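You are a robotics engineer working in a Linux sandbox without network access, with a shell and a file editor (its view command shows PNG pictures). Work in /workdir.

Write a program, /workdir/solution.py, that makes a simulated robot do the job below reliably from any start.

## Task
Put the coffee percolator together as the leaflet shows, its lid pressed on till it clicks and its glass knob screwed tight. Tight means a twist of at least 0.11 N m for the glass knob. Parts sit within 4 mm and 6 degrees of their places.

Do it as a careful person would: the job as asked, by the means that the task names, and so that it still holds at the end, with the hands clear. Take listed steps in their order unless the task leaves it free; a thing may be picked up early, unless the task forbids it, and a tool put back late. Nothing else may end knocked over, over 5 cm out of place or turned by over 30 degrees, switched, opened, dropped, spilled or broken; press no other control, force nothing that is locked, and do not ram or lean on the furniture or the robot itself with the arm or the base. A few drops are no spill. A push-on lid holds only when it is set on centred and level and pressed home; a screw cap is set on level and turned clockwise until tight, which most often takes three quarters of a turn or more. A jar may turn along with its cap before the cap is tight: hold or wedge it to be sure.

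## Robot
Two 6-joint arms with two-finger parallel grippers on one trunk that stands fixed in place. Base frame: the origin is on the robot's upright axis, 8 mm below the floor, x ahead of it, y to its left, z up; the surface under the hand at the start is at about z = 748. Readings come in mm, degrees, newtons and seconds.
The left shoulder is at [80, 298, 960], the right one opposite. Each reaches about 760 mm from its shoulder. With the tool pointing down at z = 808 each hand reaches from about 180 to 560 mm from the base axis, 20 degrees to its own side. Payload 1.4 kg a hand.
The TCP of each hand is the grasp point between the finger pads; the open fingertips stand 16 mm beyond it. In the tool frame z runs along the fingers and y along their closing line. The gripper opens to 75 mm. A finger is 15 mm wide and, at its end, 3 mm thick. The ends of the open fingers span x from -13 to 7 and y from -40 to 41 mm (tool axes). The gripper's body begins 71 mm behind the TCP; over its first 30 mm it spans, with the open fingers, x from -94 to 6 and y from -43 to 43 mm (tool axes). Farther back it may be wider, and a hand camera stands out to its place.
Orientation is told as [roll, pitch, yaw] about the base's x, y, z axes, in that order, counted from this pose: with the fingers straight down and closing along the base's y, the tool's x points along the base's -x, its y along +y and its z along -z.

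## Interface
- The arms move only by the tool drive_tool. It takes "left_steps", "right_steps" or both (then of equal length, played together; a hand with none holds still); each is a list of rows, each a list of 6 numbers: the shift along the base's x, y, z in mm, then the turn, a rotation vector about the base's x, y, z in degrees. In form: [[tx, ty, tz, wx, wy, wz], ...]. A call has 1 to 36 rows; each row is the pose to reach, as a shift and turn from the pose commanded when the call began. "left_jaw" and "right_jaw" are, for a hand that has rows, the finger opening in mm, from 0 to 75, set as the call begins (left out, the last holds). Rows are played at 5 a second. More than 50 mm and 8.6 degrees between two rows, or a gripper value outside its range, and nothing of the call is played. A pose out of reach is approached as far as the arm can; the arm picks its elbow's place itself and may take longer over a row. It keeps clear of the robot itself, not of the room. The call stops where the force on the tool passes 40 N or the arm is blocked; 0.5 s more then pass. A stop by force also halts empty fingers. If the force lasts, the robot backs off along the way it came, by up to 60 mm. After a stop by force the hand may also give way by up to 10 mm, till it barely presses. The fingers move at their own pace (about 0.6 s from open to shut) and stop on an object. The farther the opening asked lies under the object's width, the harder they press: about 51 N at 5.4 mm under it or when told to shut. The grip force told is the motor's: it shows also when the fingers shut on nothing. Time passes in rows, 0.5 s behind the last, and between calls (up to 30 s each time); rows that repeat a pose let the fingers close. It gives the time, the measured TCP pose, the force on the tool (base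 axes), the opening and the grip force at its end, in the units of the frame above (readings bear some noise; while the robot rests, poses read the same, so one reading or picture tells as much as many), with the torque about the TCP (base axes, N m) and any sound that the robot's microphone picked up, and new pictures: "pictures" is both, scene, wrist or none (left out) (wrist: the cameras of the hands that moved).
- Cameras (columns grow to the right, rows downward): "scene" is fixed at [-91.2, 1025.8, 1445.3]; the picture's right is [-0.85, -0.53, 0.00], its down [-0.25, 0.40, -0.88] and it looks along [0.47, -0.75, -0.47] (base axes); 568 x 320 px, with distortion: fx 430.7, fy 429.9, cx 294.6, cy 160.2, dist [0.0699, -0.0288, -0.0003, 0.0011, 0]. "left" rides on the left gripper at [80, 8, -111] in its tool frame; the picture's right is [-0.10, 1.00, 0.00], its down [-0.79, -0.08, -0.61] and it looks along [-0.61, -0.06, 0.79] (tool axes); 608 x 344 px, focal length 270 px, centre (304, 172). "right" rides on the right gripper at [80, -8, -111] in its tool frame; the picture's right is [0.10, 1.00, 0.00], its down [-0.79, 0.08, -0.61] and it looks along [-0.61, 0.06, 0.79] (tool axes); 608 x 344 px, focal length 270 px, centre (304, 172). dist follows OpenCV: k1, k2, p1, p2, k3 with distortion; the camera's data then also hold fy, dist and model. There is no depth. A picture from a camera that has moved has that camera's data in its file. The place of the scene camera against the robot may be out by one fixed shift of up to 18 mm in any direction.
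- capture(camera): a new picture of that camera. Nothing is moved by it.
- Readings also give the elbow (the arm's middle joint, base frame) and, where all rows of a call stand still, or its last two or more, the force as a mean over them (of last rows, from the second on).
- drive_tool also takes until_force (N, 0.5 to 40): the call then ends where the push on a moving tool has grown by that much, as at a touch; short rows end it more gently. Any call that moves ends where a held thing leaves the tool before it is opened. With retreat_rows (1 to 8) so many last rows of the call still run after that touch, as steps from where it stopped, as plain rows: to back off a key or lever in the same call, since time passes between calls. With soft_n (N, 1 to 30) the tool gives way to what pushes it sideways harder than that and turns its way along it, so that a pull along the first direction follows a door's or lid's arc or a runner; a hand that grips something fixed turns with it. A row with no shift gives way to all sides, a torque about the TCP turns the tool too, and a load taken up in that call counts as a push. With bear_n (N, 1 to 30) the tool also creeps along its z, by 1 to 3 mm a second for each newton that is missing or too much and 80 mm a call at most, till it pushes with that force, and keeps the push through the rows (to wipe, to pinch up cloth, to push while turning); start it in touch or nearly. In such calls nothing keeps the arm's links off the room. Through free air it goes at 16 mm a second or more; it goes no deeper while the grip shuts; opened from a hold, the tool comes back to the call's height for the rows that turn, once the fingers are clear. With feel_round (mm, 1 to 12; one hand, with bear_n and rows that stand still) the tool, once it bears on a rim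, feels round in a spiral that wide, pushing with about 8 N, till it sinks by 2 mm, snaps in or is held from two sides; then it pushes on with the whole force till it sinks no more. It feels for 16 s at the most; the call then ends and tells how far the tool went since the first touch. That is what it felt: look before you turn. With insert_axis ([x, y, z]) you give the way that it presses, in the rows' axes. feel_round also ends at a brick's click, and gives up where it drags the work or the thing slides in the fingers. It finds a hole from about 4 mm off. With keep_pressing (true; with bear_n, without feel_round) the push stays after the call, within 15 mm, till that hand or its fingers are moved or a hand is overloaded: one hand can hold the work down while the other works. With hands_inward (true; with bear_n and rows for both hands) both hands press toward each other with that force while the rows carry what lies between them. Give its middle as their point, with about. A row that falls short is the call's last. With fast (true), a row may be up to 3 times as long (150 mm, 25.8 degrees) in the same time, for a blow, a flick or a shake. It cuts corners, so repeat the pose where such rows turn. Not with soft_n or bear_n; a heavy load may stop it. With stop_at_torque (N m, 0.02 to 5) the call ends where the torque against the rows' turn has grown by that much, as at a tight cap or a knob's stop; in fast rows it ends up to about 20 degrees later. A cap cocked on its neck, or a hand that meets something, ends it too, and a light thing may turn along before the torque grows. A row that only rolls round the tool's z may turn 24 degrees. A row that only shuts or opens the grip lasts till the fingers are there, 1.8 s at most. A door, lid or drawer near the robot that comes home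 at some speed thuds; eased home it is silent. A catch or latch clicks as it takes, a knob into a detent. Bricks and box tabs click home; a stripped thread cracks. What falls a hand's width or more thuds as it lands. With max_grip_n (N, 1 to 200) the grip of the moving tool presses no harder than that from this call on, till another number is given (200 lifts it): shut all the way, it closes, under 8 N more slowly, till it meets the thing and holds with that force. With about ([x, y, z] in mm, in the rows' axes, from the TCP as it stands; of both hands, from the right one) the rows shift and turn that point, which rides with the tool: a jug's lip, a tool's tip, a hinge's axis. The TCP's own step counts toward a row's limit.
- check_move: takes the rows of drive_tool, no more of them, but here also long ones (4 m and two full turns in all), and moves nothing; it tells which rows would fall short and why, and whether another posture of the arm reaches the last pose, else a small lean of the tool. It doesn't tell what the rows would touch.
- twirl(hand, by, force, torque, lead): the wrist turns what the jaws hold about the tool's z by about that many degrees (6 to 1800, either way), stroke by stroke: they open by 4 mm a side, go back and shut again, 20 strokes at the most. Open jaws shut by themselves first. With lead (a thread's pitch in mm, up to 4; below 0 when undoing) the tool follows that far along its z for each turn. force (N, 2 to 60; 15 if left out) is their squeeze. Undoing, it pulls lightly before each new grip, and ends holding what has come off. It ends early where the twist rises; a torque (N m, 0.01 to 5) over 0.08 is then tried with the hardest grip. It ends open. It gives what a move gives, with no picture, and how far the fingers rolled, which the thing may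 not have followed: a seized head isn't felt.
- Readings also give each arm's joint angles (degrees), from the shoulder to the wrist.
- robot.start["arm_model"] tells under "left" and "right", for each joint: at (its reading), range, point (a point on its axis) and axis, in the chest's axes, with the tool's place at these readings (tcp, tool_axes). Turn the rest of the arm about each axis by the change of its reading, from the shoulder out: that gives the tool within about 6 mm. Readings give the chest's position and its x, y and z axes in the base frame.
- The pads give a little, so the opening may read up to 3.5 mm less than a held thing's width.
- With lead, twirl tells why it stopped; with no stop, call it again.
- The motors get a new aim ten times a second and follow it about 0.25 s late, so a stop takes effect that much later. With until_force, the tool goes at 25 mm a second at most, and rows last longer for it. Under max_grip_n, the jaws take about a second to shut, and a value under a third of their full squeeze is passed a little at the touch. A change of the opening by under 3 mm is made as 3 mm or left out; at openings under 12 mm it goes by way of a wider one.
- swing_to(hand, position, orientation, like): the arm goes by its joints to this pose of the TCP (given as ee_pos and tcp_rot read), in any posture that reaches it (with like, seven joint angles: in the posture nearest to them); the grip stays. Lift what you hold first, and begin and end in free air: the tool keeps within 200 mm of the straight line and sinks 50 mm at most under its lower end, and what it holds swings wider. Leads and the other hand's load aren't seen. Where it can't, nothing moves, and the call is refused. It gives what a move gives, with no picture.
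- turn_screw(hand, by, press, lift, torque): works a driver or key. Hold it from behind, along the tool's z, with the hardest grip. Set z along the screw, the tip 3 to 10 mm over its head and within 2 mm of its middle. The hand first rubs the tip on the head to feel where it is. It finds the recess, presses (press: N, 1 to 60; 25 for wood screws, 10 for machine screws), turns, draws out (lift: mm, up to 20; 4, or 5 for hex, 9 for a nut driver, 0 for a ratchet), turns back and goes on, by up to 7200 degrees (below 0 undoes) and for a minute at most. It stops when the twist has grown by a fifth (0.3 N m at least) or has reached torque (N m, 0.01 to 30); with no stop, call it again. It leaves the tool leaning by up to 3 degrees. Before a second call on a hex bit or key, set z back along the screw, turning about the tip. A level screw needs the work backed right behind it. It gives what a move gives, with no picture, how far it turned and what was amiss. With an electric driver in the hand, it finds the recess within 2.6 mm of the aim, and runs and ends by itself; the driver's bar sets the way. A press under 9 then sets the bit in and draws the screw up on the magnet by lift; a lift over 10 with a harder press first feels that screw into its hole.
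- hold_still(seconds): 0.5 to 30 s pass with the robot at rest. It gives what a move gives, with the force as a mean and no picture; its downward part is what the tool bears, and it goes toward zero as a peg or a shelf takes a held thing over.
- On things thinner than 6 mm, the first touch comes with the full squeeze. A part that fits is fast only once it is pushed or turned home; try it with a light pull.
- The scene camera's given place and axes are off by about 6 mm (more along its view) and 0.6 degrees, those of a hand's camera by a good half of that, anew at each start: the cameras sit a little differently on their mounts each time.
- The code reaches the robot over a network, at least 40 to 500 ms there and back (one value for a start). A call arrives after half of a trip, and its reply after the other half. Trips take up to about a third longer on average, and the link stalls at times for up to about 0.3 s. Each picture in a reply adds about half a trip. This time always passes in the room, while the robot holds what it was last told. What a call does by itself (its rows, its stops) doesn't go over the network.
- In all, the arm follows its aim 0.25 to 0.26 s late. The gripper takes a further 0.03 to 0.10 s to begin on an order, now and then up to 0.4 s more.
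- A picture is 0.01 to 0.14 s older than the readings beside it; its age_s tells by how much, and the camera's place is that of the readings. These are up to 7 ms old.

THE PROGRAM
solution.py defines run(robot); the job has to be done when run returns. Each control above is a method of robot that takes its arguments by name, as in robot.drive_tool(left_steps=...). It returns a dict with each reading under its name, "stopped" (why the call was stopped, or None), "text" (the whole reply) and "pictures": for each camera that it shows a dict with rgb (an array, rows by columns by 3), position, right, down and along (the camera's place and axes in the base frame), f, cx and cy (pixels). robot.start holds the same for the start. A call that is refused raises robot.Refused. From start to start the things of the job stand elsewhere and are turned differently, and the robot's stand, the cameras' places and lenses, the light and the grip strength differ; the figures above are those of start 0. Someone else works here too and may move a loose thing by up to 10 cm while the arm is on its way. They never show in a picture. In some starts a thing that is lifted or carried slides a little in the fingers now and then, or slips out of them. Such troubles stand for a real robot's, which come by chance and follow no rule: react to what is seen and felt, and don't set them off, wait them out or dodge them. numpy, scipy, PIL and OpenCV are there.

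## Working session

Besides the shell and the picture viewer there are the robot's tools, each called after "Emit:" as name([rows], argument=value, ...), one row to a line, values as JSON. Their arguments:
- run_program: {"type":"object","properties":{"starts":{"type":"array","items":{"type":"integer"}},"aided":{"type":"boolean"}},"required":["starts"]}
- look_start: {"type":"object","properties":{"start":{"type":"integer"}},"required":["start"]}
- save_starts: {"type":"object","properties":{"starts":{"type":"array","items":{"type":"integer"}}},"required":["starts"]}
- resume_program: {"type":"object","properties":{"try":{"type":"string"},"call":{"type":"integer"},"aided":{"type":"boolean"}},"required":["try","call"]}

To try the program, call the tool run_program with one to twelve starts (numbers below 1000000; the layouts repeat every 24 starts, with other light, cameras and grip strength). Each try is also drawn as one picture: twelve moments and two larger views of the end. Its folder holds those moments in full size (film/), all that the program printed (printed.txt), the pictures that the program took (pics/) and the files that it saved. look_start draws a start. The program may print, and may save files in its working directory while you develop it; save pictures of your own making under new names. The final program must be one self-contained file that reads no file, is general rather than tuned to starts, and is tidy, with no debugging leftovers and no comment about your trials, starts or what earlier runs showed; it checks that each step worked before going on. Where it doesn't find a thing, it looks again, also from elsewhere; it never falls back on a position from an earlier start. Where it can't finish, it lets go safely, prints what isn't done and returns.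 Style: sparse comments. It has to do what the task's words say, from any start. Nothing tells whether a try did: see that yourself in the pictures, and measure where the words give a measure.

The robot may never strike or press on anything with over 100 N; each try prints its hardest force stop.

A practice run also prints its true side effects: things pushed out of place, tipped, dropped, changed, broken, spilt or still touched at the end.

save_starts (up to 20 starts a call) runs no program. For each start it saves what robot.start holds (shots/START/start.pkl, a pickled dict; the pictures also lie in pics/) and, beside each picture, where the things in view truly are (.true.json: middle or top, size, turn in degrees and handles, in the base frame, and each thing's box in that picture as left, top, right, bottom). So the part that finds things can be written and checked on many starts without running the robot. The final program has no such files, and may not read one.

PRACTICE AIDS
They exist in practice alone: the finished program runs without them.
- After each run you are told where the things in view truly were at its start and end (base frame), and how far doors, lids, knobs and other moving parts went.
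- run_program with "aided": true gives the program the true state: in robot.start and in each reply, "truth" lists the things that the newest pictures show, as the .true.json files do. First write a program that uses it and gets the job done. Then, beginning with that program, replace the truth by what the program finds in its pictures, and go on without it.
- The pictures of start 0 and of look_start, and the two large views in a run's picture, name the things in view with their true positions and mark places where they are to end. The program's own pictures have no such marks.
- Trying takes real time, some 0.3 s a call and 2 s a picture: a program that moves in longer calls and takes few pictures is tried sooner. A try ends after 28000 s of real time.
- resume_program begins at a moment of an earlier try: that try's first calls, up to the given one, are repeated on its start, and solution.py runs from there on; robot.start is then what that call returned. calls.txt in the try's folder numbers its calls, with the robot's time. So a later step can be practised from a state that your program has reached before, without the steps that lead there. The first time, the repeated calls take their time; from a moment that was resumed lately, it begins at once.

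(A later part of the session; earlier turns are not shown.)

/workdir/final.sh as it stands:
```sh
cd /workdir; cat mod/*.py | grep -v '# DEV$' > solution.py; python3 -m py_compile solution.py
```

```bash
cd /workdir && for s in 503 300 301 302 304 306; do echo "--- $s"; grep -E "LAID|AFTER|SETBACK|stand up|NOGRASP|Trace|thud|stand " runs/054_start$s/log.txt | cut -c1-220; done
```

```text
--- 503
 stand 25.19 [510.   -50.   752.49] 4.79 2
  ! 58 heard: thud
SETBACK lay stopped in row 8 (left hand): the held thing left the tool; the commanded pose is now the measured one
--- 300
LAID knob 92.42 [482.12 312.42 757.34] ([483.0, 313.0, 758.0], [732.0, 784.0], 'yaw', 163.0, 'tilt', 93)
stand up knob [1000, 52, 112] ([483.0, 313.0, 758.0], [732.0, 784.0], 'yaw', 163.0, 'tilt', 93)
 stand 37.02 [ 418.77 -218.23  754.4 ] -147.42 3
AFTER knob 0.01 ([425.0, -218.0, 754.0], [739.0, 770.0], 'yaw', -172.0, 'tilt', 0)
--- 301
SETBACK pot the pot is not where it was
LAID knob 179.02 [407.16 138.82 755.21] ([407.0, 138.0, 756.0], [740.0, 771.0], 'yaw', 123.0, 'tilt', 180)
stand up knob [1000, 234, 3018, 256, 221] ([407.0, 138.0, 756.0], [740.0, 771.0], 'yaw', 123.0, 'tilt', 180)
 stand 213.38 [399.6  -68.52 774.19] 254.54 3
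AFTER knob 92.04 ([416.0, -71.0, 761.0], [737.0, 784.0], 'yaw', -134.0, 'tilt', 93)
stand up knob [1000, 270, 122, 269] ([416.0, -71.0, 761.0], [737.0, 784.0], 'yaw', -134.0, 'tilt', 93)
 stand 92.14 [377.94  24.04 760.99] 16.82 3
AFTER knob 0.0 ([382.0, 31.0, 756.0], [740.0, 771.0], 'yaw', -28.0, 'tilt', 0)
--- 302
 stand 18.04 [480.  -80.  751.2] 5.81 2
LAID knob 177.58 [349.29 -19.27 752.48] ([351.0, -18.0, 752.0], [736.0, 767.0], 'yaw', -139.0, 'tilt', 180)
stand up knob [1000, 3020, 3019, 3013, 228] ([351.0, -18.0, 752.0], [736.0, 767.0], 'yaw', -139.0, 'tilt', 180)
 stand 215.97 [ 470.28 -235.49  772.25] 14.7 3
AFTER knob 92.01 ([485.0, -218.0, 757.0], [733.0, 781.0], 'yaw', 0.0, 'tilt', 93)
stand up knob [1000, 248, 263] ([485.0, -218.0, 757.0], [733.0, 781.0], 'yaw', 0.0, 'tilt', 93)
 stand 194.42 [ 483.77 -285.02  772.25] 201.85 2
AFTER knob 92.1 ([479.0, -268.0, 757.0], [730.0, 784.0], 'yaw', 14.0, 'tilt', 93)
stand up knob [1000, 223, 247] ([479.0, -268.0, 757.0], [730.0, 784.0], 'yaw', 14.0, 'tilt', 93)
 stand 192.84 [ 483.77 -285.02  772.25] 179.36 2
AFTER knob 92.13 ([492.0, -265.0, 757.0], [732.0, 781.0], 'yaw', 13.0, 'tilt', 93)
stand up knob [1000, 224, 250] ([492.0, -265.0, 757.0], [732.0, 781.0], 'yaw', 13.0, 'tilt', 93)
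 stand 192.94 [ 483.77 -285.02  772.25] 184.58 3
AFTER knob 92.16 ([477.0, -268.0, 757.0], [733.0, 780.0], 'yaw', 12.0, 'tilt', 93)
--- 304
 stand 129.99 [530.    20.   754.46] 31.93 1
LAID knob 178.59 [399.27 334.05 755.93] ([399.0, 334.0, 758.0], [742.0, 773.0], 'yaw', 77.0, 'tilt', 180)
stand up knob [1000, 3018, 3021] ([399.0, 334.0, 758.0], [742.0, 773.0], 'yaw', 77.0, 'tilt', 180)
SETBACK the fallen knob is out of reach
AFTER knob 179.32 ([399.0, 334.0, 758.0], [742.0, 773.0], 'yaw', 77.0, 'tilt', 180)
stand up knob [1000, 1375, 1362] ([399.0, 334.0, 758.0], [742.0, 773.0], 'yaw', 77.0, 'tilt', 180)
SETBACK the fallen knob is out of reach
AFTER knob 178.25 ([399.0, 334.0, 758.0], [742.0, 773.0], 'yaw', 77.0, 'tilt', 180)
stand up knob [1000, 3018, 3020] ([399.0, 334.0, 758.0], [742.0, 773.0], 'yaw', 77.0, 'tilt', 180)
SETBACK the fallen knob is out of reach
AFTER knob 178.83 ([399.0, 334.0, 758.0], [742.0, 773.0], 'yaw', 77.0, 'tilt', 180)
stand up knob [1000, 3018, 3020] ([399.0, 334.0, 758.0], [742.0, 773.0], 'yaw', 77.0, 'tilt', 180)
SETBACK the fallen knob is out of reach
AFTER knob 178.6 ([399.0, 334.0, 758.0], [742.0, 773.0], 'yaw', 77.0, 'tilt', 180)
--- 306
SETBACK lay the knob is not where it was
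```

```bash
cd /workdir && grep -E "fallen\?|AFTER|stand up|knob (left|right)" runs/054_start302/log.txt | awk '!/fallen/ || $3>0.5' | cut -c1-200; cat dev/fp.py; ls runs/054_start302/*.pkl
```

```text
knob right cost 11.73 pitch 45.0 h 3.5 t 90.4
  fallen? knob 0.64 0.47 [350. -19. 752.] 169
  fallen? knob 0.64 0.64 [349. -19. 753.] -178
  fallen? knob 0.64 0.64 [349. -19. 752.] -179
stand up knob [1000, 3020, 3019, 3013, 228] ([351.0, -18.0, 752.0], [736.0, 767.0], 'yaw', -139.0, 'tilt', 180)
knob right cost 12.82 pitch 15.0 h 7 t 208.1
  fallen? knob 0.54 0.47 [ 480. -221.  760.] 91
AFTER knob 92.01 ([485.0, -218.0, 757.0], [733.0, 781.0], 'yaw', 0.0, 'tilt', 93)
stand up knob [1000, 248, 263] ([485.0, -218.0, 757.0], [733.0, 781.0], 'yaw', 0.0, 'tilt', 93)
knob right cost 54.0 pitch 15.0 h 7 t 300.2
  fallen? knob 0.62 0.47 [ 478. -269.  757.] 102
  fallen? knob 0.62 0.62 [ 478. -269.  756.] 102
AFTER knob 92.1 ([479.0, -268.0, 757.0], [730.0, 784.0], 'yaw', 14.0, 'tilt', 93)
stand up knob [1000, 223, 247] ([479.0, -268.0, 757.0], [730.0, 784.0], 'yaw', 14.0, 'tilt', 93)
knob right cost 30.0 pitch 15.0 h 7 t 391.1
  fallen? knob 0.51 0.47 [ 489. -270.  758.] -73
  fallen? knob 0.66 0.51 [ 491. -267.  756.] 104
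  fallen? knob 0.66 0.66 [ 491. -267.  757.] 104
AFTER knob 92.13 ([492.0, -265.0, 757.0], [732.0, 781.0], 'yaw', 13.0, 'tilt', 93)
stand up knob [1000, 224, 250] ([492.0, -265.0, 757.0], [732.0, 781.0], 'yaw', 13.0, 'tilt', 93)
knob right cost 30.0 pitch 15.0 h 7 t 481.8
  fallen? knob 0.62 0.47 [ 477. -268.  756.] 103
  fallen? knob 0.62 0.62 [ 477. -268.  756.] 103
AFTER knob 92.16 ([477.0, -268.0, 757.0], [733.0, 780.0], 'yaw', 12.0, 'tilt', 93)
# kinematic test of standing up fallen parts
from dev.fv import *
import dev.lib as L
L.say=lambda*a:0;L.truth=lambda*a:0
from multiprocessing import Pool
class Done(Exception): pass
def one(a):
    name,seed=a;shape=getattr(L,name);rng=np.random.default_rng(seed)
    run='048_start%d'%(0,1,2,5,7,8,10,11)[seed%8]
    c=[c for c in cks(run) if c[1]=='surveyed'][-1];job=replay(run,c[0],c[2]);sc=job.scene
    if shape is not STEM:
        for s in PARTS[:PARTS.index(shape)]: sc.things.pop(s,None)
    if shape in(KNOB,RING): sc.things[POT]=Thing(POT,pose((480,rng.uniform(-60,60),sc.table)))
    sc.things.pop(shape,None)
    while 1:
        p=np.array([rng.uniform(330,650),rng.uniform(-300,300),sc.table]);yaw=rng.uniform(-180,180)
        t=Thing(shape,pose(p,yaw*UP)@shape.leaning(shape.rests[seed%len(shape.rests)]-.1));H=np.linspace(t.foot,t.top,9)
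        if sc.room_at(H).min()>30 and gap_to(H*(1,1,0),sc.posts())>shape.radius: break
    sc.things[shape]=t
    Q={arm.name:arm.joints_for(homes(arm)[0]) for arm in job.arms};bad=[]
    Arm.q=property(lambda s:Q[s.name]);Arm.opening=property(lambda s:40)
    def follow(s,track,**k):
        X=[s.tool_at(q) for q in [s.q,*track]];Q[s.name]=track[-1]
        jump=max(norm(twist(B@inv(A))[3:]) for A,B in zip(X,X[1:]));far=max(norm((B-A)[:3,3]) for A,B in zip(X,X[1:]))
        P=sweep(job.bulk(s),*X);g=gap_to(P,sc.posts([shape]));z=P[:,2].min()-sc.table
        if jump>15 or far>100 or g<3 or z<-3: bad.append('%s j%d f%d g%d z%d'%(stage[0],jump,far,g,z))
    Arm.follow=follow;stage=['go'];out=[]
    def take(shape,g):
        stage[0]='go';job.travel(g.arm,g.X@BACK,60,then=[g.X]);g.arm.move(g.X);t=sc.things.pop(shape);job.hold=Hold(g.arm,t,g.X,g.height);g.arm.move(shifted(g.X,14*UP));stage[0]='carry'
        out.append('%s h%d c%d e%d'%(g.arm.name[0],g.height,g.cost,np.arctan2(-job.hold.Z[0,2],-job.hold.Z[2,2])/RAD));return job.hold
    def set_down(tool):
        h=job.hold;h.arm.move(tool);job.hold=None;X=tool@h.Z;out.append('lean %d'%tilt(X))
        sc.things[shape]=Thing(shape,pose((*Thing(shape,X).middle[:2],sc.table),bearing(X[:3,2])*UP)@shape.leaning(shape.rests[0]) if tilt(X)>45 else pose((*X[:2,3],sc.table)));stage[0]='back';h.arm.move(h.arm.tool@BACK)
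    def survey(w):
        for arm in job.far_hand_last(): job.park(arm)
    job.take,job.set_down,job.survey,job.clear_way=take,set_down,survey,lambda*a:False
    t0=time.time()
    try:
        for k in range(3):
            if sc.things[shape].fallen: job.stand_up(sc.things[shape])
    except Setback as e: out.append(str(e))
    return '%d %s %d %s %s %.0fs'%(seed,p[:2].round(),yaw,out,bad,time.time()-t0)
if __name__=='__main__':
    with Pool(2) as P:
        for r in P.imap(one,[(sys.argv[1],k) for k in range(int(sys.argv[2]))]): print(r)
runs/054_start302/ck_62.pkl
runs/054_start302/ck_89.pkl
runs/054_start302/log.pkl
```

```bash
cd /workdir && sh final.sh && python3 dev/unused.py && grep -nE "say\(|show\(|truth|checkpoint|DEV|open\(" solution.py; wc solution.py; rm -rf mod_055; cp -r mod mod_055; cp solution.py final_055.py
```

```text
def run
local map_table bare 1064
local map_table bare 1068
local map_table bare 1070
130 0
  2103  12400 100055 solution.py
```

Emit:
run_program(starts=[504,505,506,507,508,509,510,511,512,513,514,515])

```text
start 504: the program ran to its end; ended at 771 s after 498 calls; force stops 0; side effects: none; picture: runs/055_start504/film.png
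truly, at the start (base frame, mm): percolator pot middle [516.0, 197.0, 815.0], turned 87.0 degrees; pump stem middle [650.0, 265.0, 818.0], turned -135.0 degrees; stem spring middle [445.0, 356.0, 750.0], turned 36.0 degrees; coffee basket middle [665.0, -7.0, 760.0], turned 87.0 degrees; mesh filter middle [353.0, 350.0, 756.0], turned -1.0 degrees; spreader plate middle [641.0, -140.0, 747.0], turned 65.0 degrees; seal ring middle [449.0, -15.0, 744.0], turned -97.0 degrees; percolator lid middle [466.0, -188.0, 759.0], turned 129.0 degrees; glass knob middle [376.0, -59.0, 755.0], turned -144.0 degrees; rubber grommet middle [449.0, -403.0, 746.0], turned -86.0 degrees; large burner cap middle [533.0, -386.0, 744.0], turned -86.0 degrees; rubber grommet middle [453.0, -455.0, 746.0], turned -86.0 degrees; burner thumb nut middle [458.0, -512.0, 746.0], turned -86.0 degrees; large flame ring middle [535.0, -475.0, 744.0], turned -86.0 degrees; drip bowl middle [658.0, -372.0, 746.0], turned -86.0 degrees; large burner head middle [542.0, -563.0, 751.0], turned -86.0 degrees
truly, at the end (base frame, mm): percolator pot middle [369.0, 117.0, 815.0], turned 71.0 degrees; spreader plate middle [364.0, 104.0, 876.0], turned 98.0 degrees; seal ring middle [364.0, 105.0, 906.0], turned -79.0 degrees; percolator lid middle [365.0, 105.0, 901.0], turned 156.0 degrees; glass knob middle [365.0, 105.0, 925.0], turned -134.0 degrees; rubber grommet middle [449.0, -403.0, 746.0], turned -86.0 degrees; rubber grommet middle [453.0, -455.0, 746.0], turned -86.0 degrees; burner thumb nut middle [458.0, -512.0, 746.0], turned -86.0 degrees; panel cover middle [535.0, 469.0, 771.0], turned 4.0 degrees; large burner cap middle [533.0, -386.0, 744.0], turned -86.0 degrees; large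 flame ring middle [535.0, -475.0, 744.0], turned -86.0 degrees; large burner head middle [542.0, -563.0, 751.0], turned -86.0 degrees
Setback: stopped in row 6 (right hand): the held thing left the tool; the commanded pose is now the measured one
The percolator is assembled.

start 505: the program ran to its end; ended at 869 s after 449 calls; force stops 0; side effects: none; picture: runs/055_start505/film.png
truly, at the start (base frame, mm): percolator pot middle [616.0, 92.0, 806.0], turned -77.0 degrees; pump stem middle [465.0, 58.0, 810.0], turned 141.0 degrees; stem spring middle [374.0, 140.0, 741.0], turned 149.0 degrees; coffee basket middle [509.0, 265.0, 751.0], turned 166.0 degrees; mesh filter middle [362.0, 267.0, 748.0], turned 157.0 degrees; spreader plate middle [620.0, -122.0, 738.0], turned 90.0 degrees; seal ring middle [428.0, 157.0, 735.0], turned 121.0 degrees; percolator lid middle [442.0, -160.0, 750.0], turned -169.0 degrees; glass knob middle [363.0, 51.0, 747.0], turned -9.0 degrees; rubber grommet middle [431.0, -433.0, 738.0], turned -88.0 degrees; rubber grommet middle [433.0, -485.0, 738.0], turned -88.0 degrees; burner thumb nut middle [436.0, -542.0, 737.0], turned -88.0 degrees; large burner cap middle [516.0, -418.0, 735.0], turned -88.0 degrees; cover thumb nut middle [370.0, 484.0, 737.0], turned -88.0 degrees; large flame ring middle [514.0, -508.0, 736.0], turned -88.0 degrees; panel cover middle [547.0, 436.0, 763.0], turned 2.0 degrees
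truly, at the end (base frame, mm): percolator pot middle [510.0, -47.0, 806.0], turned -118.0 degrees; seal ring middle [516.0, -36.0, 897.0], turned 84.0 degrees; percolator lid middle [516.0, -35.0, 892.0], turned -175.0 degrees; glass knob middle [516.0, -35.0, 917.0], turned -36.0 degrees; cover thumb nut middle [370.0, 484.0, 737.0], turned -88.0 degrees; rubber grommet middle [431.0, -433.0, 738.0], turned -88.0 degrees; rubber grommet middle [433.0, -485.0, 738.0], turned -88.0 degrees; burner thumb nut middle [436.0, -542.0, 737.0], turned -88.0 degrees; large burner cap middle [516.0, -418.0, 735.0], turned -88.0 degrees; panel cover middle [547.0, 436.0, 763.0], turned 2.0 degrees; large flame ring middle [514.0, -508.0, 736.0], turned -88.0 degrees; large burner head middle [518.0, -595.0, 742.0], turned -88.0 degrees
The percolator is assembled.

start 506: the program ran to its end; ended at 672 s after 429 calls; force stops 0; side effects: none; picture: runs/055_start506/film.png
truly, at the start (base frame, mm): percolator pot middle [685.0, 36.0, 825.0], turned 9.0 degrees; pump stem middle [752.0, 202.0, 828.0], turned -23.0 degrees; stem spring middle [483.0, -165.0, 760.0], turned -76.0 degrees; coffee basket middle [552.0, 305.0, 770.0], turned -12.0 degrees; mesh filter middle [524.0, 116.0, 766.0], turned -176.0 degrees; spreader plate middle [736.0, -97.0, 757.0], turned -85.0 degrees; seal ring middle [574.0, 205.0, 754.0], turned -93.0 degrees; percolator lid middle [592.0, -117.0, 769.0], turned -83.0 degrees; glass knob middle [546.0, 10.0, 765.0], turned 10.0 degrees; cover thumb nut middle [506.0, 493.0, 756.0], turned -87.0 degrees; cover thumb nut middle [503.0, 568.0, 756.0], turned -87.0 degrees; rubber grommet middle [573.0, -424.0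, 756.0], turned -87.0 degrees; rubber grommet middle [576.0, -476.0, 756.0], turned -87.0 degrees; burner thumb nut middle [578.0, -532.0, 756.0], turned -87.0 degrees
truly, at the end (base frame, mm): percolator pot middle [491.0, 417.0, 825.0], turned 66.0 degrees; pump stem middle [483.0, 405.0, 833.0], turned -12.0 degrees; coffee basket middle [484.0, 405.0, 860.0], turned -27.0 degrees; mesh filter middle [485.0, 406.0, 860.0], turned -148.0 degrees; spreader plate middle [736.0, -97.0, 757.0], turned -85.0 degrees; seal ring middle [574.0, 205.0, 754.0], turned -93.0 degrees; percolator lid middle [538.0, -120.0, 769.0], turned -85.0 degrees; glass knob middle [546.0, 10.0, 765.0], turned 10.0 degrees; cover thumb nut middle [506.0, 493.0, 756.0], turned -87.0 degrees; rubber grommet middle [573.0, -424.0, 756.0], turned -87.0 degrees; cover thumb nut middle [503.0, 568.0, 756.0], turned -87.0 degrees; rubber grommet middle [576.0, -476.0, 756.0], turned -87.0 degrees
Setback: the lid is not where it was
Setback: stopped in row 2 (left hand): the held thing left the tool; the commanded pose is now the measured one
Setback: the plate is out of reach
Setback: the plate is out of reach
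Setback: the plate is out of reach
Not fitted: plate, lid, seal ring, knob

start 507: the program ran to its end; ended at 946 s after 530 calls; force stops 0; side effects: none; picture: runs/055_start507/film.png
truly, at the start (base frame, mm): percolator pot middle [571.0, -86.0, 805.0], turned 28.0 degrees; pump stem middle [691.0, 80.0, 809.0], turned -103.0 degrees; stem spring middle [428.0, -134.0, 740.0], turned -141.0 degrees; coffee basket middle [440.0, 206.0, 750.0], turned -12.0 degrees; mesh filter middle [410.0, 43.0, 747.0], turned -174.0 degrees; spreader plate middle [689.0, -275.0, 737.0], turned 55.0 degrees; seal ring middle [396.0, -187.0, 734.0], turned -6.0 degrees; percolator lid middle [503.0, -284.0, 749.0], turned 112.0 degrees; glass knob middle [507.0, 98.0, 746.0], turned -95.0 degrees; cover thumb nut middle [472.0, 429.0, 736.0], turned -94.0 degrees; cover thumb nut middle [466.0, 354.0, 736.0], turned -94.0 degrees; spares holder middle [493.0, 628.0, 740.0], turned -94.0 degrees; fuse panel middle [649.0, 506.0, 781.0], turned -94.0 degrees
truly, at the end (base frame, mm): percolator pot middle [509.0, -28.0, 805.0], turned 16.0 degrees; seal ring middle [495.0, -32.0, 896.0], turned 12.0 degrees; percolator lid middle [496.0, -31.0, 891.0], turned 131.0 degrees; glass knob middle [496.0, -31.0, 916.0], turned -114.0 degrees; cover thumb nut middle [466.0, 354.0, 736.0], turned -94.0 degrees; cover thumb nut middle [472.0, 429.0, 736.0], turned -94.0 degrees; rubber grommet middle [420.0, -563.0, 737.0], turned -94.0 degrees; rubber grommet middle [416.0, -615.0, 737.0], turned -94.0 degrees; large burner cap middle [506.0, -559.0, 734.0], turned -94.0 degrees; panel cover middle [636.0, 286.0, 762.0], turned -4.0 degrees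; burner thumb nut middle [412.0, -672.0, 736.0], turned -94.0 degrees; spares holder middle [493.0, 628.0, 740.0], turned -94.0 degrees
Setback: the basket is not where it was
Setback: stopped in row 4 (right hand): the held thing left the tool; the commanded pose is now the measured one
The percolator is assembled.

start 508: the program ran to its end; ended at 907 s after 528 calls; force stops 0; side effects: none; picture: runs/055_start508/film.png
truly, at the start (base frame, mm): percolator pot middle [600.0, -39.0, 812.0], turned -154.0 degrees; pump stem middle [729.0, 110.0, 815.0], turned -126.0 degrees; stem spring middle [427.0, -214.0, 747.0], turned -80.0 degrees; coffee basket middle [583.0, 153.0, 757.0], turned 9.0 degrees; mesh filter middle [444.0, 175.0, 753.0], turned 130.0 degrees; spreader plate middle [682.0, -278.0, 744.0], turned -119.0 degrees; seal ring middle [397.0, -26.0, 741.0], turned -120.0 degrees; percolator lid middle [465.0, -325.0, 756.0], turned 106.0 degrees; glass knob middle [405.0, -97.0, 752.0], turned 106.0 degrees; cover thumb nut middle [469.0, 393.0, 743.0], turned -96.0 degrees
truly, at the end (base frame, mm): percolator pot middle [450.0, 54.0, 812.0], turned 180.0 degrees; seal ring middle [463.0, 54.0, 903.0], turned -120.0 degrees; percolator lid middle [463.0, 54.0, 898.0], turned 143.0 degrees; glass knob middle [463.0, 54.0, 922.0], turned 107.0 degrees; cover thumb nut middle [469.0, 393.0, 743.0], turned -96.0 degrees; rubber grommet middle [403.0, -523.0, 743.0], turned -96.0 degrees; cover thumb nut middle [476.0, 468.0, 743.0], turned -96.0 degrees; rubber grommet middle [397.0, -575.0, 743.0], turned -96.0 degrees; large burner cap middle [488.0, -521.0, 741.0], turned -96.0 degrees; burner thumb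 nut middle [392.0, -632.0, 743.0], turned -96.0 degrees; large flame ring middle [474.0, -609.0, 741.0], turned -96.0 degrees; panel cover middle [638.0, 321.0, 768.0], turned -6.0 degrees
Setback: the filter is not where it was
The percolator is assembled.

start 509: the program ran to its end; ended at 784 s after 522 calls; force stops 0; side effects: none; picture: runs/055_start509/film.png
truly, at the start (base frame, mm): percolator pot middle [495.0, -147.0, 809.0], turned -8.0 degrees; pump stem middle [703.0, 98.0, 813.0], turned 156.0 degrees; stem spring middle [417.0, 129.0, 744.0], turned -104.0 degrees; coffee basket middle [547.0, 7.0, 754.0], turned 127.0 degrees; mesh filter middle [528.0, 150.0, 751.0], turned 86.0 degrees; spreader plate middle [693.0, -213.0, 741.0], turned 164.0 degrees; seal ring middle [702.0, -111.0, 738.0], turned 89.0 degrees; percolator lid middle [534.0, -307.0, 753.0], turned 76.0 degrees; glass knob middle [378.0, -344.0, 750.0], turned -150.0 degrees; cover thumb nut middle [459.0, 407.0, 740.0], turned -94.0 degrees; cover thumb nut middle [453.0, 332.0, 740.0], turned -94.0 degrees; rubber grommet middle [404.0, -638.0, 741.0], turned -94.0 degrees; spares holder middle [479.0, 606.0, 744.0], turned -94.0 degrees; burner thumb nut middle [399.0, -695.0, 740.0], turned -94.0 degrees; large burner cap middle [493.0, -581.0, 738.0], turned -94.0 degrees; large flame ring middle [482.0, -670.0, 739.0], turned -94.0 degrees
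truly, at the end (base frame, mm): percolator pot middle [395.0, -92.0, 809.0], turned -6.0 degrees; seal ring middle [381.0, -91.0, 900.0], turned 113.0 degrees; percolator lid middle [382.0, -91.0, 895.0], turned 93.0 degrees; glass knob middle [382.0, -91.0, 920.0], turned -119.0 degrees; cover thumb nut middle [453.0, 332.0, 740.0], turned -94.0 degrees; cover thumb nut middle [459.0, 407.0, 740.0], turned -94.0 degrees; rubber grommet middle [408.0, -586.0, 741.0], turned -94.0 degrees; rubber grommet middle [404.0, -638.0, 741.0], turned -94.0 degrees; large burner cap middle [493.0, -581.0, 738.0], turned -94.0 degrees; spares holder middle [479.0, 606.0, 744.0], turned -94.0 degrees; panel cover middle [623.0, 264.0, 766.0], turned -4.0 degrees
Setback: the seal ring is not where it was
The percolator is assembled.

start 510: the program ran to its end; ended at 854 s after 478 calls; force stops 0; side effects: none; picture: runs/055_start510/film.png
truly, at the start (base frame, mm): percolator pot middle [573.0, -56.0, 820.0], turned -19.0 degrees; pump stem middle [678.0, 258.0, 823.0], turned -94.0 degrees; stem spring middle [421.0, 62.0, 755.0], turned -62.0 degrees; coffee basket middle [517.0, 212.0, 765.0], turned -161.0 degrees; mesh filter middle [378.0, 289.0, 761.0], turned 158.0 degrees; spreader plate middle [579.0, -211.0, 752.0], turned -87.0 degrees; seal ring middle [548.0, 88.0, 749.0], turned 54.0 degrees; percolator lid middle [388.0, -205.0, 764.0], turned 4.0 degrees; glass knob middle [316.0, 11.0, 760.0], turned -161.0 degrees; cover thumb nut middle [382.0, 442.0, 751.0], turned -90.0 degrees; panel cover middle [557.0, 386.0, 776.0], turned 0.0 degrees; cover thumb nut middle [383.0, 517.0, 751.0], turned -90.0 degrees
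truly, at the end (base frame, mm): percolator pot middle [435.0, -87.0, 820.0], turned -21.0 degrees; seal ring middle [424.0, -82.0, 911.0], turned 26.0 degrees; percolator lid middle [423.0, -82.0, 906.0], turned 20.0 degrees; glass knob middle [423.0, -82.0, 930.0], turned 176.0 degrees; rubber grommet middle [400.0, -476.0, 751.0], turned -90.0 degrees; rubber grommet middle [400.0, -528.0, 751.0], turned -90.0 degrees; large burner cap middle [485.0, -466.0, 749.0], turned -90.0 degrees; panel cover middle [557.0, 386.0, 776.0], turned 0.0 degrees; burner thumb nut middle [400.0, -585.0, 751.0], turned -90.0 degrees; large flame ring middle [480.0, -555.0, 749.0], turned -90.0 degrees; large burner head middle [479.0, -643.0, 756.0], turned -90.0 degrees; drip bowl middle [611.0, -462.0, 751.0], turned -90.0 degrees; fuse panel middle [553.0, 606.0, 796.0], turned -90.0 degrees
Setback: the filter is not where it was
The percolator is assembled.

start 511: the program ran to its end; ended at 625 s after 415 calls; force stops 0; side effects: none; picture: runs/055_start511/film.png
truly, at the start (base frame, mm): percolator pot middle [559.0, 49.0, 806.0], turned 4.0 degrees; pump stem middle [628.0, 299.0, 809.0], turned -54.0 degrees; stem spring middle [349.0, 106.0, 741.0], turned -129.0 degrees; coffee basket middle [505.0, 238.0, 751.0], turned 117.0 degrees; mesh filter middle [357.0, 322.0, 747.0], turned 77.0 degrees; spreader plate middle [638.0, -91.0, 738.0], turned -84.0 degrees; seal ring middle [298.0, 199.0, 735.0], turned -98.0 degrees; percolator lid middle [483.0, -127.0, 750.0], turned 117.0 degrees; glass knob middle [391.0, 41.0, 746.0], turned 84.0 degrees; rubber grommet middle [444.0, -420.0, 737.0], turned -87.0 degrees; rubber grommet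 middle [447.0, -472.0, 737.0], turned -87.0 degrees; burner thumb nut middle [450.0, -529.0, 737.0], turned -87.0 degrees; large burner cap middle [528.0, -404.0, 735.0], turned -87.0 degrees; cover thumb nut middle [366.0, 496.0, 737.0], turned -87.0 degrees; large flame ring middle [528.0, -493.0, 735.0], turned -87.0 degrees; panel cover middle [544.0, 451.0, 762.0], turned 3.0 degrees
truly, at the end (base frame, mm): percolator pot middle [515.0, 81.0, 806.0], turned -22.0 degrees; seal ring middle [502.0, 86.0, 897.0], turned -54.0 degrees; percolator lid middle [503.0, 86.0, 892.0], turned 124.0 degrees; glass knob middle [503.0, 86.0, 916.0], turned 96.0 degrees; rubber grommet middle [444.0, -420.0, 737.0], turned -87.0 degrees; rubber grommet middle [447.0, -472.0, 737.0], turned -87.0 degrees; burner thumb nut middle [450.0, -529.0, 737.0], turned -87.0 degrees; large burner cap middle [528.0, -404.0, 735.0], turned -87.0 degrees; panel cover middle [544.0, 451.0, 762.0], turned 3.0 degrees; large flame ring middle [528.0, -493.0, 735.0], turned -87.0 degrees; large burner head middle [533.0, -581.0, 742.0], turned -87.0 degrees
The percolator is assembled.

start 512: the program ran to its end; ended at 727 s after 437 calls; force stops 0; side effects: none; picture: runs/055_start512/film.png
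truly, at the start (base frame, mm): percolator pot middle [609.0, 73.0, 812.0], turned 8.0 degrees; pump stem middle [650.0, 308.0, 815.0], turned 147.0 degrees; stem spring middle [603.0, 181.0, 747.0], turned -1.0 degrees; coffee basket middle [465.0, 257.0, 757.0], turned -85.0 degrees; mesh filter middle [336.0, 222.0, 753.0], turned -120.0 degrees; spreader plate middle [610.0, -95.0, 744.0], turned -108.0 degrees; seal ring middle [328.0, 19.0, 741.0], turned 153.0 degrees; percolator lid middle [450.0, -207.0, 756.0], turned 79.0 degrees; glass knob middle [363.0, 131.0, 752.0], turned 2.0 degrees; cover thumb nut middle [363.0, 506.0, 743.0], turned -88.0 degrees; panel cover middle [539.0, 456.0, 768.0], turned 2.0 degrees; cover thumb nut middle [360.0, 581.0, 743.0], turned -88.0 degrees
truly, at the end (base frame, mm): percolator pot middle [479.0, 45.0, 812.0], turned -6.0 degrees; seal ring middle [467.0, 46.0, 903.0], turned 154.0 degrees; percolator lid middle [466.0, 46.0, 898.0], turned 94.0 degrees; glass knob middle [466.0, 46.0, 922.0], turned -16.0 degrees; rubber grommet middle [417.0, -412.0, 743.0], turned -88.0 degrees; rubber grommet middle [418.0, -464.0, 743.0], turned -88.0 degrees; burner thumb nut middle [420.0, -521.0, 743.0], turned -88.0 degrees; large burner cap middle [501.0, -398.0, 741.0], turned -88.0 degrees; panel cover middle [539.0, 456.0, 768.0], turned 2.0 degrees; large flame ring middle [499.0, -487.0, 741.0], turned -88.0 degrees; large burner head middle [502.0, -575.0, 748.0], turned -88.0 degrees; drip bowl middle [626.0, -389.0, 743.0], turned -88.0 degrees
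Setback: the filter is not where it was
The percolator is assembled.

start 513: the program ran to its end; ended at 728 s after 476 calls; force stops 0; side effects: none; picture: runs/055_start513/film.png
truly, at the start (base frame, mm): percolator pot middle [563.0, -59.0, 813.0], turned -156.0 degrees; pump stem middle [458.0, 131.0, 817.0], turned -20.0 degrees; stem spring middle [702.0, 57.0, 748.0], turned 93.0 degrees; coffee basket middle [305.0, -82.0, 758.0], turned -106.0 degrees; mesh filter middle [335.0, 120.0, 755.0], turned -87.0 degrees; spreader plate middle [585.0, -225.0, 745.0], turned 84.0 degrees; seal ring middle [406.0, 3.0, 742.0], turned 1.0 degrees; percolator lid middle [359.0, -309.0, 757.0], turned 166.0 degrees; glass knob middle [314.0, -179.0, 754.0], turned -108.0 degrees; cover thumb nut middle [360.0, 348.0, 744.0], turned -92.0 degrees; panel cover middle [533.0, 288.0, 770.0], turned -2.0 degrees; cover thumb nut middle [363.0, 423.0, 744.0], turned -92.0 degrees
truly, at the end (base frame, mm): percolator pot middle [461.0, -94.0, 813.0], turned -121.0 degrees; seal ring middle [467.0, -83.0, 904.0], turned -60.0 degrees; percolator lid middle [468.0, -83.0, 899.0], turned 173.0 degrees; glass knob middle [468.0, -83.0, 924.0], turned -151.0 degrees; rubber grommet middle [356.0, -571.0, 745.0], turned -92.0 degrees; panel cover middle [533.0, 288.0, 770.0], turned -2.0 degrees; large burner cap middle [441.0, -562.0, 742.0], turned -92.0 degrees; rubber grommet middle [354.0, -623.0, 745.0], turned -92.0 degrees; burner thumb nut middle [352.0, -680.0, 744.0], turned -92.0 degrees; large flame ring middle [433.0, -651.0, 743.0], turned -92.0 degrees; drip bowl middle [566.0, -561.0, 744.0], turned -92.0 degrees
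Setback: the seal ring is not where it was
The percolator is assembled.

start 514: the program ran to its end; ended at 668 s after 446 calls; force stops 0; side effects: none; picture: runs/055_start514/film.png
truly, at the start (base frame, mm): percolator pot middle [534.0, 40.0, 807.0], turned 99.0 degrees; pump stem middle [670.0, 37.0, 811.0], turned -23.0 degrees; stem spring middle [409.0, 131.0, 742.0], turned -167.0 degrees; coffee basket middle [472.0, 245.0, 752.0], turned -76.0 degrees; mesh filter middle [346.0, 296.0, 749.0], turned -156.0 degrees; spreader plate middle [629.0, -115.0, 739.0], turned -89.0 degrees; seal ring middle [397.0, 51.0, 736.0], turned 153.0 degrees; percolator lid middle [479.0, -168.0, 751.0], turned 140.0 degrees; glass knob middle [355.0, 146.0, 748.0], turned 91.0 degrees; rubber grommet middle [488.0, -458.0, 739.0], turned -83.0 degrees; cover thumb nut middle [358.0, 451.0, 738.0], turned -83.0 degrees; panel cover middle [538.0, 417.0, 764.0], turned 7.0 degrees; large burner cap middle [571.0, -438.0, 736.0], turned -83.0 degrees; cover thumb nut middle [349.0, 526.0, 738.0], turned -83.0 degrees; large flame ring middle [576.0, -527.0, 737.0], turned -83.0 degrees
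truly, at the end (base frame, mm): percolator pot middle [397.0, -57.0, 807.0], turned 34.0 degrees; seal ring middle [387.0, -64.0, 898.0], turned 135.0 degrees; percolator lid middle [387.0, -64.0, 893.0], turned 132.0 degrees; glass knob middle [387.0, -64.0, 918.0], turned 58.0 degrees; cover thumb nut middle [349.0, 526.0, 738.0], turned -83.0 degrees; rubber grommet middle [488.0, -458.0, 739.0], turned -83.0 degrees; panel cover middle [538.0, 417.0, 764.0], turned 7.0 degrees; rubber grommet middle [493.0, -510.0, 739.0], turned -83.0 degrees; large burner cap middle [571.0, -438.0, 736.0], turned -83.0 degrees; burner thumb nut middle [500.0, -567.0, 738.0], turned -83.0 degrees; large flame ring middle [576.0, -527.0, 737.0], turned -83.0 degrees; fuse panel middle [508.0, 635.0, 783.0], turned -83.0 degrees
The percolator is assembled.

start 515: the program ran to its end; ended at 398 s after 203 calls; force stops 0; side effects: none; picture: runs/055_start515/film.png
truly, at the start (base frame, mm): percolator pot middle [686.0, 99.0, 823.0], turned 171.0 degrees; pump stem middle [496.0, 118.0, 827.0], turned 65.0 degrees; stem spring middle [796.0, 273.0, 758.0], turned 68.0 degrees; coffee basket middle [626.0, 249.0, 768.0], turned -108.0 degrees; mesh filter middle [472.0, 308.0, 765.0], turned 27.0 degrees; spreader plate middle [761.0, -61.0, 755.0], turned 127.0 degrees; seal ring middle [616.0, -89.0, 752.0], turned -107.0 degrees; percolator lid middle [470.0, -79.0, 767.0], turned 88.0 degrees; glass knob middle [483.0, 29.0, 764.0], turned 77.0 degrees; rubber grommet middle [523.0, -423.0, 755.0], turned -88.0 degrees; rubber grommet middle [524.0, -475.0, 755.0], turned -88.0 degrees; burner thumb nut middle [526.0, -532.0, 754.0],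 turned -88.0 degrees; large burner cap middle [607.0, -409.0, 752.0], turned -88.0 degrees; large flame ring middle [605.0, -498.0, 753.0], turned -88.0 degrees; large burner head middle [608.0, -586.0, 759.0], turned -88.0 degrees
truly, at the end (base frame, mm): percolator pot middle [584.0, 99.0, 823.0], turned 129.0 degrees; pump stem middle [591.0, 90.0, 831.0], turned 55.0 degrees; stem spring middle [796.0, 273.0, 758.0], turned 68.0 degrees; coffee basket middle [626.0, 249.0, 768.0], turned -108.0 degrees; mesh filter middle [472.0, 308.0, 765.0], turned 27.0 degrees; spreader plate middle [761.0, -61.0, 755.0], turned 127.0 degrees; seal ring middle [616.0, -89.0, 752.0], turned -107.0 degrees; percolator lid middle [470.0, -79.0, 767.0], turned 88.0 degrees; glass knob middle [483.0, 29.0, 764.0], turned 77.0 degrees; rubber grommet middle [523.0, -423.0, 755.0], turned -88.0 degrees; rubber grommet middle [524.0, -475.0, 755.0], turned -88.0 degrees; large burner cap middle [607.0, -409.0, 752.0], turned -88.0 degrees; panel cover middle [644.0, 445.0, 780.0], turned 2.0 degrees; large flame ring middle [605.0, -498.0, 753.0], turned -88.0 degrees
Setback: the spring is out of reach
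Setback: the spring is out of reach
Setback: the spring is out of reach
Setback: the spring is out of reach
Setback: the spring is out of reach
Not fitted: spring, basket, filter, plate, lid, seal ring, knob
```

```bash
cd /workdir && sh build.sh && cat mod/20_kin.py mod/25_arm.py
```

```text
# ---------------------------------------------------------------- the arms' build

JOINT_POINTS = np.array([(60, 0, 919.1), (80, 0, 960), (80, 0, 1224), (325, 0, 1284), (325, 0, 1210), (325, 0, 1210)])
JOINT_AXES = np.array([(0, 0, 1), (0, 1, 0), (0, 1, 0), (0, 1, 0), (-1, 0, 0), (0, 0, -1)], float)
LINKS = [pose(step) for step in np.diff(np.vstack([JOINT_POINTS, (281, 0, 1043.7)]), axis=0)]
UPPER_ARM, FOREARM, FULL_STRETCH = 264.0, np.hypot(245, 60), 511.0
TRUNK_FRONT, TRUNK_TOP = 195.0, 1000.0
JOINT_LOW = np.array([-120, -60, -60, -140, -80, -112])
JOINT_HIGH = np.array([120, 112, 70, -5, 80, 112])
OVERRUN = 2.8

# A finger in the tool frame, y counted from its pad.
FINGER_EDGE = np.array([(6, 20.64, -45), (6, 14.4, -30), (6, 10.19, -20), (6, 6.18, -10), (6, 4.5, 0), (6, 1.83, 15),
                        (6, 0.67, 16), (6, -0.78, 16), (-5, -0.66, 16), (-13, -0.81, 7), (-27, -0.4, -11),
                        (-42, 0.68, -28)]) - (-0.8, 0, 3.2)
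FINGER_PIECES = (np.vstack([FINGER_EDGE[3:11], (-27, 4, -14)]),
                 np.array([(6.8, -0.7, -13), (6.8, 6.2, -13), (-27, -0.4, -14), (-27, 4, -14), (6.8, 28, -59),
                           (6.8, 0, -71), (6.8, 20, -71), (-55, 0, -43), (-55, 14, -58), (-55, 0, -71)]),
                 np.array([(-55, 0, -43), (-95, 0, -54), (-95, 6, -54), (-55, 14, -58), (-55, 14, -71), (-95, 0, -71),
                           (-55, 0, -71), (-95, 6, -71)]))
HAND_PIECES = (grid((-94, 6), (-44, 44), (-101, -70)), grid((-80, -8), (-36, 36), (-200, -101)))
CAMERA_PIECES = (np.array([(x, y, z) for x, z in ((104, -121), (88, -101), (68, -117), (84, -137)) for y in (-21, 21)]),
                 grid((-8, 80), (-14, 14), (-140, -120)))


def hand_pieces(opening):
    return [(piece + (0, opening / 2, 0)) * (1, sign, 1) for piece in FINGER_PIECES for sign in (-1, 1)] + list(HAND_PIECES)


def chain(side, q, errors=None):
    """The frames of the six joints and of the tool, each with a small error of its own if given."""
    if errors is not None:
        q, errors = q + joint_shift(q, errors[:3]), np.r_[0, 0, 0, errors[3:]]
    X = pose(JOINT_POINTS[0] + (0, 300 * side, 0))
    frames = []
    for i in range(7):
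        if errors is not None:
            X = X @ motion(errors[6 * i:6 * i + 6])
        frames.append(X)
        if i < 6:
            X = X @ pose(turn=JOINT_AXES[i] * q[i]) @ LINKS[i]
        if i == 5:
            X = X @ DOWNWARD
    return frames


def joint_shift(q, shift):
    """The turns by which the joints shift the tool. They are limited, so the shift fades as the arm stretches."""
    frames = np.array(chain(0, q))
    axes = np.einsum("nij,nj->ni", frames[:6, :3, :3], JOINT_AXES)
    J = np.c_[np.cross(axes, frames[6, :3, 3] - frames[:6, :3, 3]) * RAD, axes]
    turn = np.linalg.solve(J @ J.T + 1e-6 * np.eye(6), J[:, :3] @ shift)
    return turn / max(abs(turn).max() / 10, 1)


def corner(a, b, opposite):
    return np.arccos(np.clip((a * a + b * b - opposite ** 2) / (2 * a * b), -1, 1))


def solve_joints(side, X):
    """Joint angles of the ideal arm for tool poses, and how far these stretch it."""
    wrist = X[..., :3, 3] - 44 * X[..., :3, 0] - 166.3 * X[..., :3, 2] - (60, 300 * side, 960)
    q1 = bearing(wrist)
    R = X[..., :3, :3] @ DOWNWARD[:3, :3]
    out, across = (np.einsum("...i,...ij->...j", direction(q1 + turn), R) for turn in (0, 90))
    lean = np.arctan2(out[..., 2], R[..., 2, 2])
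    q5 = np.arcsin(np.clip(across[..., 2], -1, 1))
    q6 = -np.arctan2(across[..., 0], across[..., 1])
    r, z = norm(wrist[..., :2], axis=-1) - 20 + 74 * np.sin(lean), wrist[..., 2] + 74 * np.cos(lean)
    stretch = np.hypot(r, z)
    q2 = np.arctan2(r, z) - corner(stretch, UPPER_ARM, FOREARM)
    q3 = np.pi - corner(UPPER_ARM, FOREARM, stretch) - np.arctan2(245, 60)
    return np.stack([q1 * RAD, q2, q3, lean - q2 - q3, q5, q6], -1) / RAD, stretch


def link_error_weights():
    """Inverse covariance of the link errors. Most lies in the wrist, and leaves the TCP right at one posture."""
    sigma = np.tile([0.6, 0.6, 0.6, 0.3, 0.2, 0.2], (7, 1))
    sigma[3, 4], sigma[4, 3], sigma[5, 5], sigma[6, 1], sigma[0, 4] = 2.5, 1.5, 2.0, 2.5, 0.4
    frames = chain(0, [0, 26, 4, -30, 0, 0])
    spread = np.eye(42)
    for i in (3, 4, 5):
        spread[:3, 6 * i + 3:6 * i + 6] = -carry(frames[i], pose(frames[6][:3, 3]))[:3, 3:]
    spread *= sigma.ravel()
    return inv(spread @ spread.T)


LINK_ERROR_WEIGHTS = link_error_weights()


def camera_pose(picture):
    X = pose(picture["position"])
    X[:3, :3] = Rotation.from_matrix(np.array([picture[k] for k in ("right", "down", "along")]).T).as_matrix()
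    return X


class Limb:
    """What is known of one arm's true build."""

    def __init__(self, name, start):
        self.name = name
        self.side = 1 if name == "left" else -1
        self.root = np.array([60.0, 300.0 * self.side, 0.0])
        self.errors = np.zeros(42)
        self.mount = self.told_mount = inv(self.read_pose(start)) @ camera_pose(start["pictures"][name])
        self.table_tint = None

    def read_pose(self, reply):
        X = pose(reply[self.name + "_ee_pos"])
        X[:3, :3] = Rotation.from_euler("xyz", reply[self.name + "_tcp_rot"], degrees=True).as_matrix()
        return X @ DOWNWARD

    def read_joints(self, reply):
        return solve_joints(self.side, self.read_pose(reply))[0]

    def tool_at(self, q):
        return chain(self.side, q, self.errors)[6]

    def joints_for(self, X):
        """The joint readings at which the tool truly is at X, or None."""
        ideal = X
        for _ in range(16):
            q, stretch = solve_joints(self.side, ideal)
            reached = self.tool_at(q)
            if distance(reached, X) < 0.05:
                break
            ideal = X @ inv(reached) @ chain(self.side, q)[6]
        if stretch > 170 and (q > JOINT_LOW - OVERRUN).all() and (q < JOINT_HIGH + OVERRUN).all():
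            return q
        return None


# ---------------------------------------------------------------- moving

# How far an aim must lead each joint to overcome its friction, turning backward and forward.
FRICTION = np.array([(0.4, 1.8, 1.3, 1.15, 0.95, 0.8), (0.4, 1.45, 0.6, 1.2, 0.95, 0.7)])
STIFFNESS = np.array([80, 80, 80, 11, 10, 10]) * 1000 * RAD
TAP_FLOOR = np.array([(0.8, 2.6, 1.6, 2.0, 1.7, 1.3), (0.8, 2.1, 0.9, 1.8, 1.7, 1.3)])
TAP_SCATTER = np.array([0.1, 0.1, 0.25, 0.08, 0.06, 0.1])
TAP_GAIN = 0.5
JOINTS = np.arange(6)


class Body:
    """The robot, with its newest readings."""

    def __init__(self, robot):
        self.robot, self.reply = robot, robot.start
        self.heard = ""

    def call(self, control, **arguments):
        try:
            reply = getattr(self.robot, control)(**arguments)
        except self.robot.Refused as refusal:
            raise Setback(f"a move was refused ({refusal})") from refusal
        self.reply = {**self.reply, **reply}
        self.heard += str(reply.get("heard", ""))
        called(control, reply)  # DEV
        return self.reply


class Arm(Limb):
    def __init__(self, name, body):
        super().__init__(name, body.reply)
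        self.body = body
        self.aim, self.adrift = self.read_pose(body.reply), True
        self.friction, self.tap_floor = FRICTION.copy(), TAP_FLOOR.copy()

    @property
    def q(self):
        return self.read_joints(self.body.reply)

    @property
    def tool(self):
        return self.tool_at(self.q)

    @property
    def opening(self):
        return self.body.reply[self.name + "_opening"]

    @property
    def torque(self):
        return self.body.reply[self.name + "_wrist_torque"][2]

    def levers(self, q, point):
        """The motion of a point that rides with the tool, for a degree of each joint."""
        tool = self.tool_at(q)
        return np.array([deviation(self.tool_at(q + turn), tool, point) for turn in np.eye(6) / 10]).T * 10

    def lead_for(self, q, point, wrench):
        """How far the aims must lead the joints for the tool to exert this force (N) and torque (N mm)."""
        levers = self.levers(q, point) / [[RAD], [RAD], [RAD], [1], [1], [1]]
        return levers[:len(wrench)].T @ wrench / STIFFNESS

    def loading(self, q):
        """The shoulder's friction grows as the arm reaches out."""
        frames = chain(0, np.r_[0, q[1:]])
        return np.where(JOINTS == 1, (frames[5][0, 3] + frames[6][0, 3] - 80) / 880, 1)

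    def rest(self):
        """Makes the present pose the commanded one, if that is not known."""
        if self.adrift:
            reply = self.body.reply
            self.aim = self.read_pose(reply)
            with suppress(Setback):
                self.body.call("swing_to", hand=self.name, position=reply[self.name + "_ee_pos"],
                               orientation=reply[self.name + "_tcp_rot"], like=reply[self.name + "_joint angles"])
                self.adrift = False

    def play(self, aims, jaw=None, **options):
        if jaw is not None:
            options[self.name + "_jaw"] = float(np.clip(jaw, 0, 75))
        for k in range(0, len(aims), 36):
            self.rest()
            poses = [chain(self.side, q.clip(JOINT_LOW - OVERRUN, JOINT_HIGH + OVERRUN))[6] for q in aims[k:k + 36]]
            rows = [[*(X[:3, 3] - self.aim[:3, 3]), *twist(X @ inv(self.aim))[3:]] for X in poses]
            unsure, self.adrift = self.adrift, True
            reply = self.body.call("drive_tool", fast=True, **{self.name + "_steps": rows}, **options)
            self.aim, self.adrift = poses[-1], unsure or bool(reply["stopped"]) or "approached as far" in reply["text"]
            if reply["stopped"]:
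                raise Setback(reply["stopped"])

    def led(self, track):
        """Aims that make the joints run through the track in spite of their friction, and their last directions."""
        steps = np.diff(np.vstack([self.q, track]), axis=0)
        way = np.tanh(steps / (abs(steps).max(1, keepdims=True) + 1e-6) / 0.03)
        lead = way * np.where(way > 0, self.friction[1], self.friction[0]) * [self.loading(q) for q in track]
        return list(track + lead), way[-1] * (abs(steps[-3:].sum(0)) > 0.8)

    def follow(self, track, jaw=None, push=None, free=True, **options):
        aims, way = self.led(track)
        aims += [aims[-1], aims[-1], track[-1]]
        if push is not None:
            aims = [q + self.lead_for(q, *push) for q in aims]
        self.play(aims, jaw, **options)
        if distance(self.tool, self.tool_at(track[-1])) > 40:
            self.adrift = True
            raise Setback("a pose was not reached")
        if free and push is None and not self.adrift:
            log('move', self.name, track, way, self.friction.copy(), self.q)  # DEV
            self.friction[(way > 0).astype(int), JOINTS] += 0.25 * ((track[-1] - self.q) * way).clip(-0.6, 0.6)

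    def track(self, goals, step):
        """Joint readings along straight lines through the goals."""
        track, start = [], self.tool
        for goal in goals:
            turn = norm(twist(goal @ inv(start))[3:])
            count = int(max(norm(goal[:3, 3] - start[:3, 3]), 6 * turn) / step) + 1
            shares = np.r_[np.arange(1, count), count - 0.3, count] / count
            track += [self.joints_for(between(start, goal, share)) for share in shares]
            start = goal
        if track[-1] is None:
            raise Setback("a pose is out of reach")
        return np.array([q for q in track if q is not None])

    def move(self, *goals, step=40, **options):
        self.follow(self.track(goals, step), **options)

    def nudge(self, goal, point, allowed):
        """Taps the fewest and finest joints until the point is where it would be with the tool at the goal."""
        allowed = np.array(allowed, float)
        self.tap_floor += 0.2 * (TAP_FLOOR - self.tap_floor)
        astray = norm(deviation(goal, self.tool, point)[:3]) + 8
        for _ in range(12):
            q, error = self.q, deviation(goal, self.tool, point) / allowed
            if abs(error).max() < 1 or norm((error * allowed)[:3]) > astray:
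                return
            levers = self.levers(q, point) / allowed[:, None]
            plans = []
            for used in list(product((0, 1), repeat=6))[1:]:
                turn = np.linalg.solve((levers * used).T @ (levers * used) + 0.02 * np.eye(6), (levers * used).T @ error)
                left = abs(levers @ turn - error)
                scatter = norm(levers * used * (TAP_SCATTER + 0.2 * abs(turn)))
                plans.append((scatter + norm(left) ** 2 + 30 * max(left.max() - 0.75, 0), turn))
            turn = min(plans, key=first)[1]
            turn *= min(1, 1.8 / abs(turn).max())
            way, floors = np.sign(turn), ((turn > 0).astype(int), JOINTS)
            self.play([q + way * self.tap_floor[floors] * self.loading(q) + turn / TAP_GAIN, q + turn])
            went = (self.q - q) * way
            log('tap', self.name, turn, self.tap_floor[floors].copy(), went, error * allowed)  # DEV
            self.tap_floor[floors] += abs(way) * np.where(went < 0.06, 0.25, (abs(turn) - went).clip(-0.3, 0.3))
            self.tap_floor = np.minimum(self.tap_floor, TAP_FLOOR + 1.3)

    def grip(self, opening, force=200):
        self.rest()
        self.play([solve_joints(self.side, self.aim)[0]] * 3, opening, max_grip_n=force)
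```

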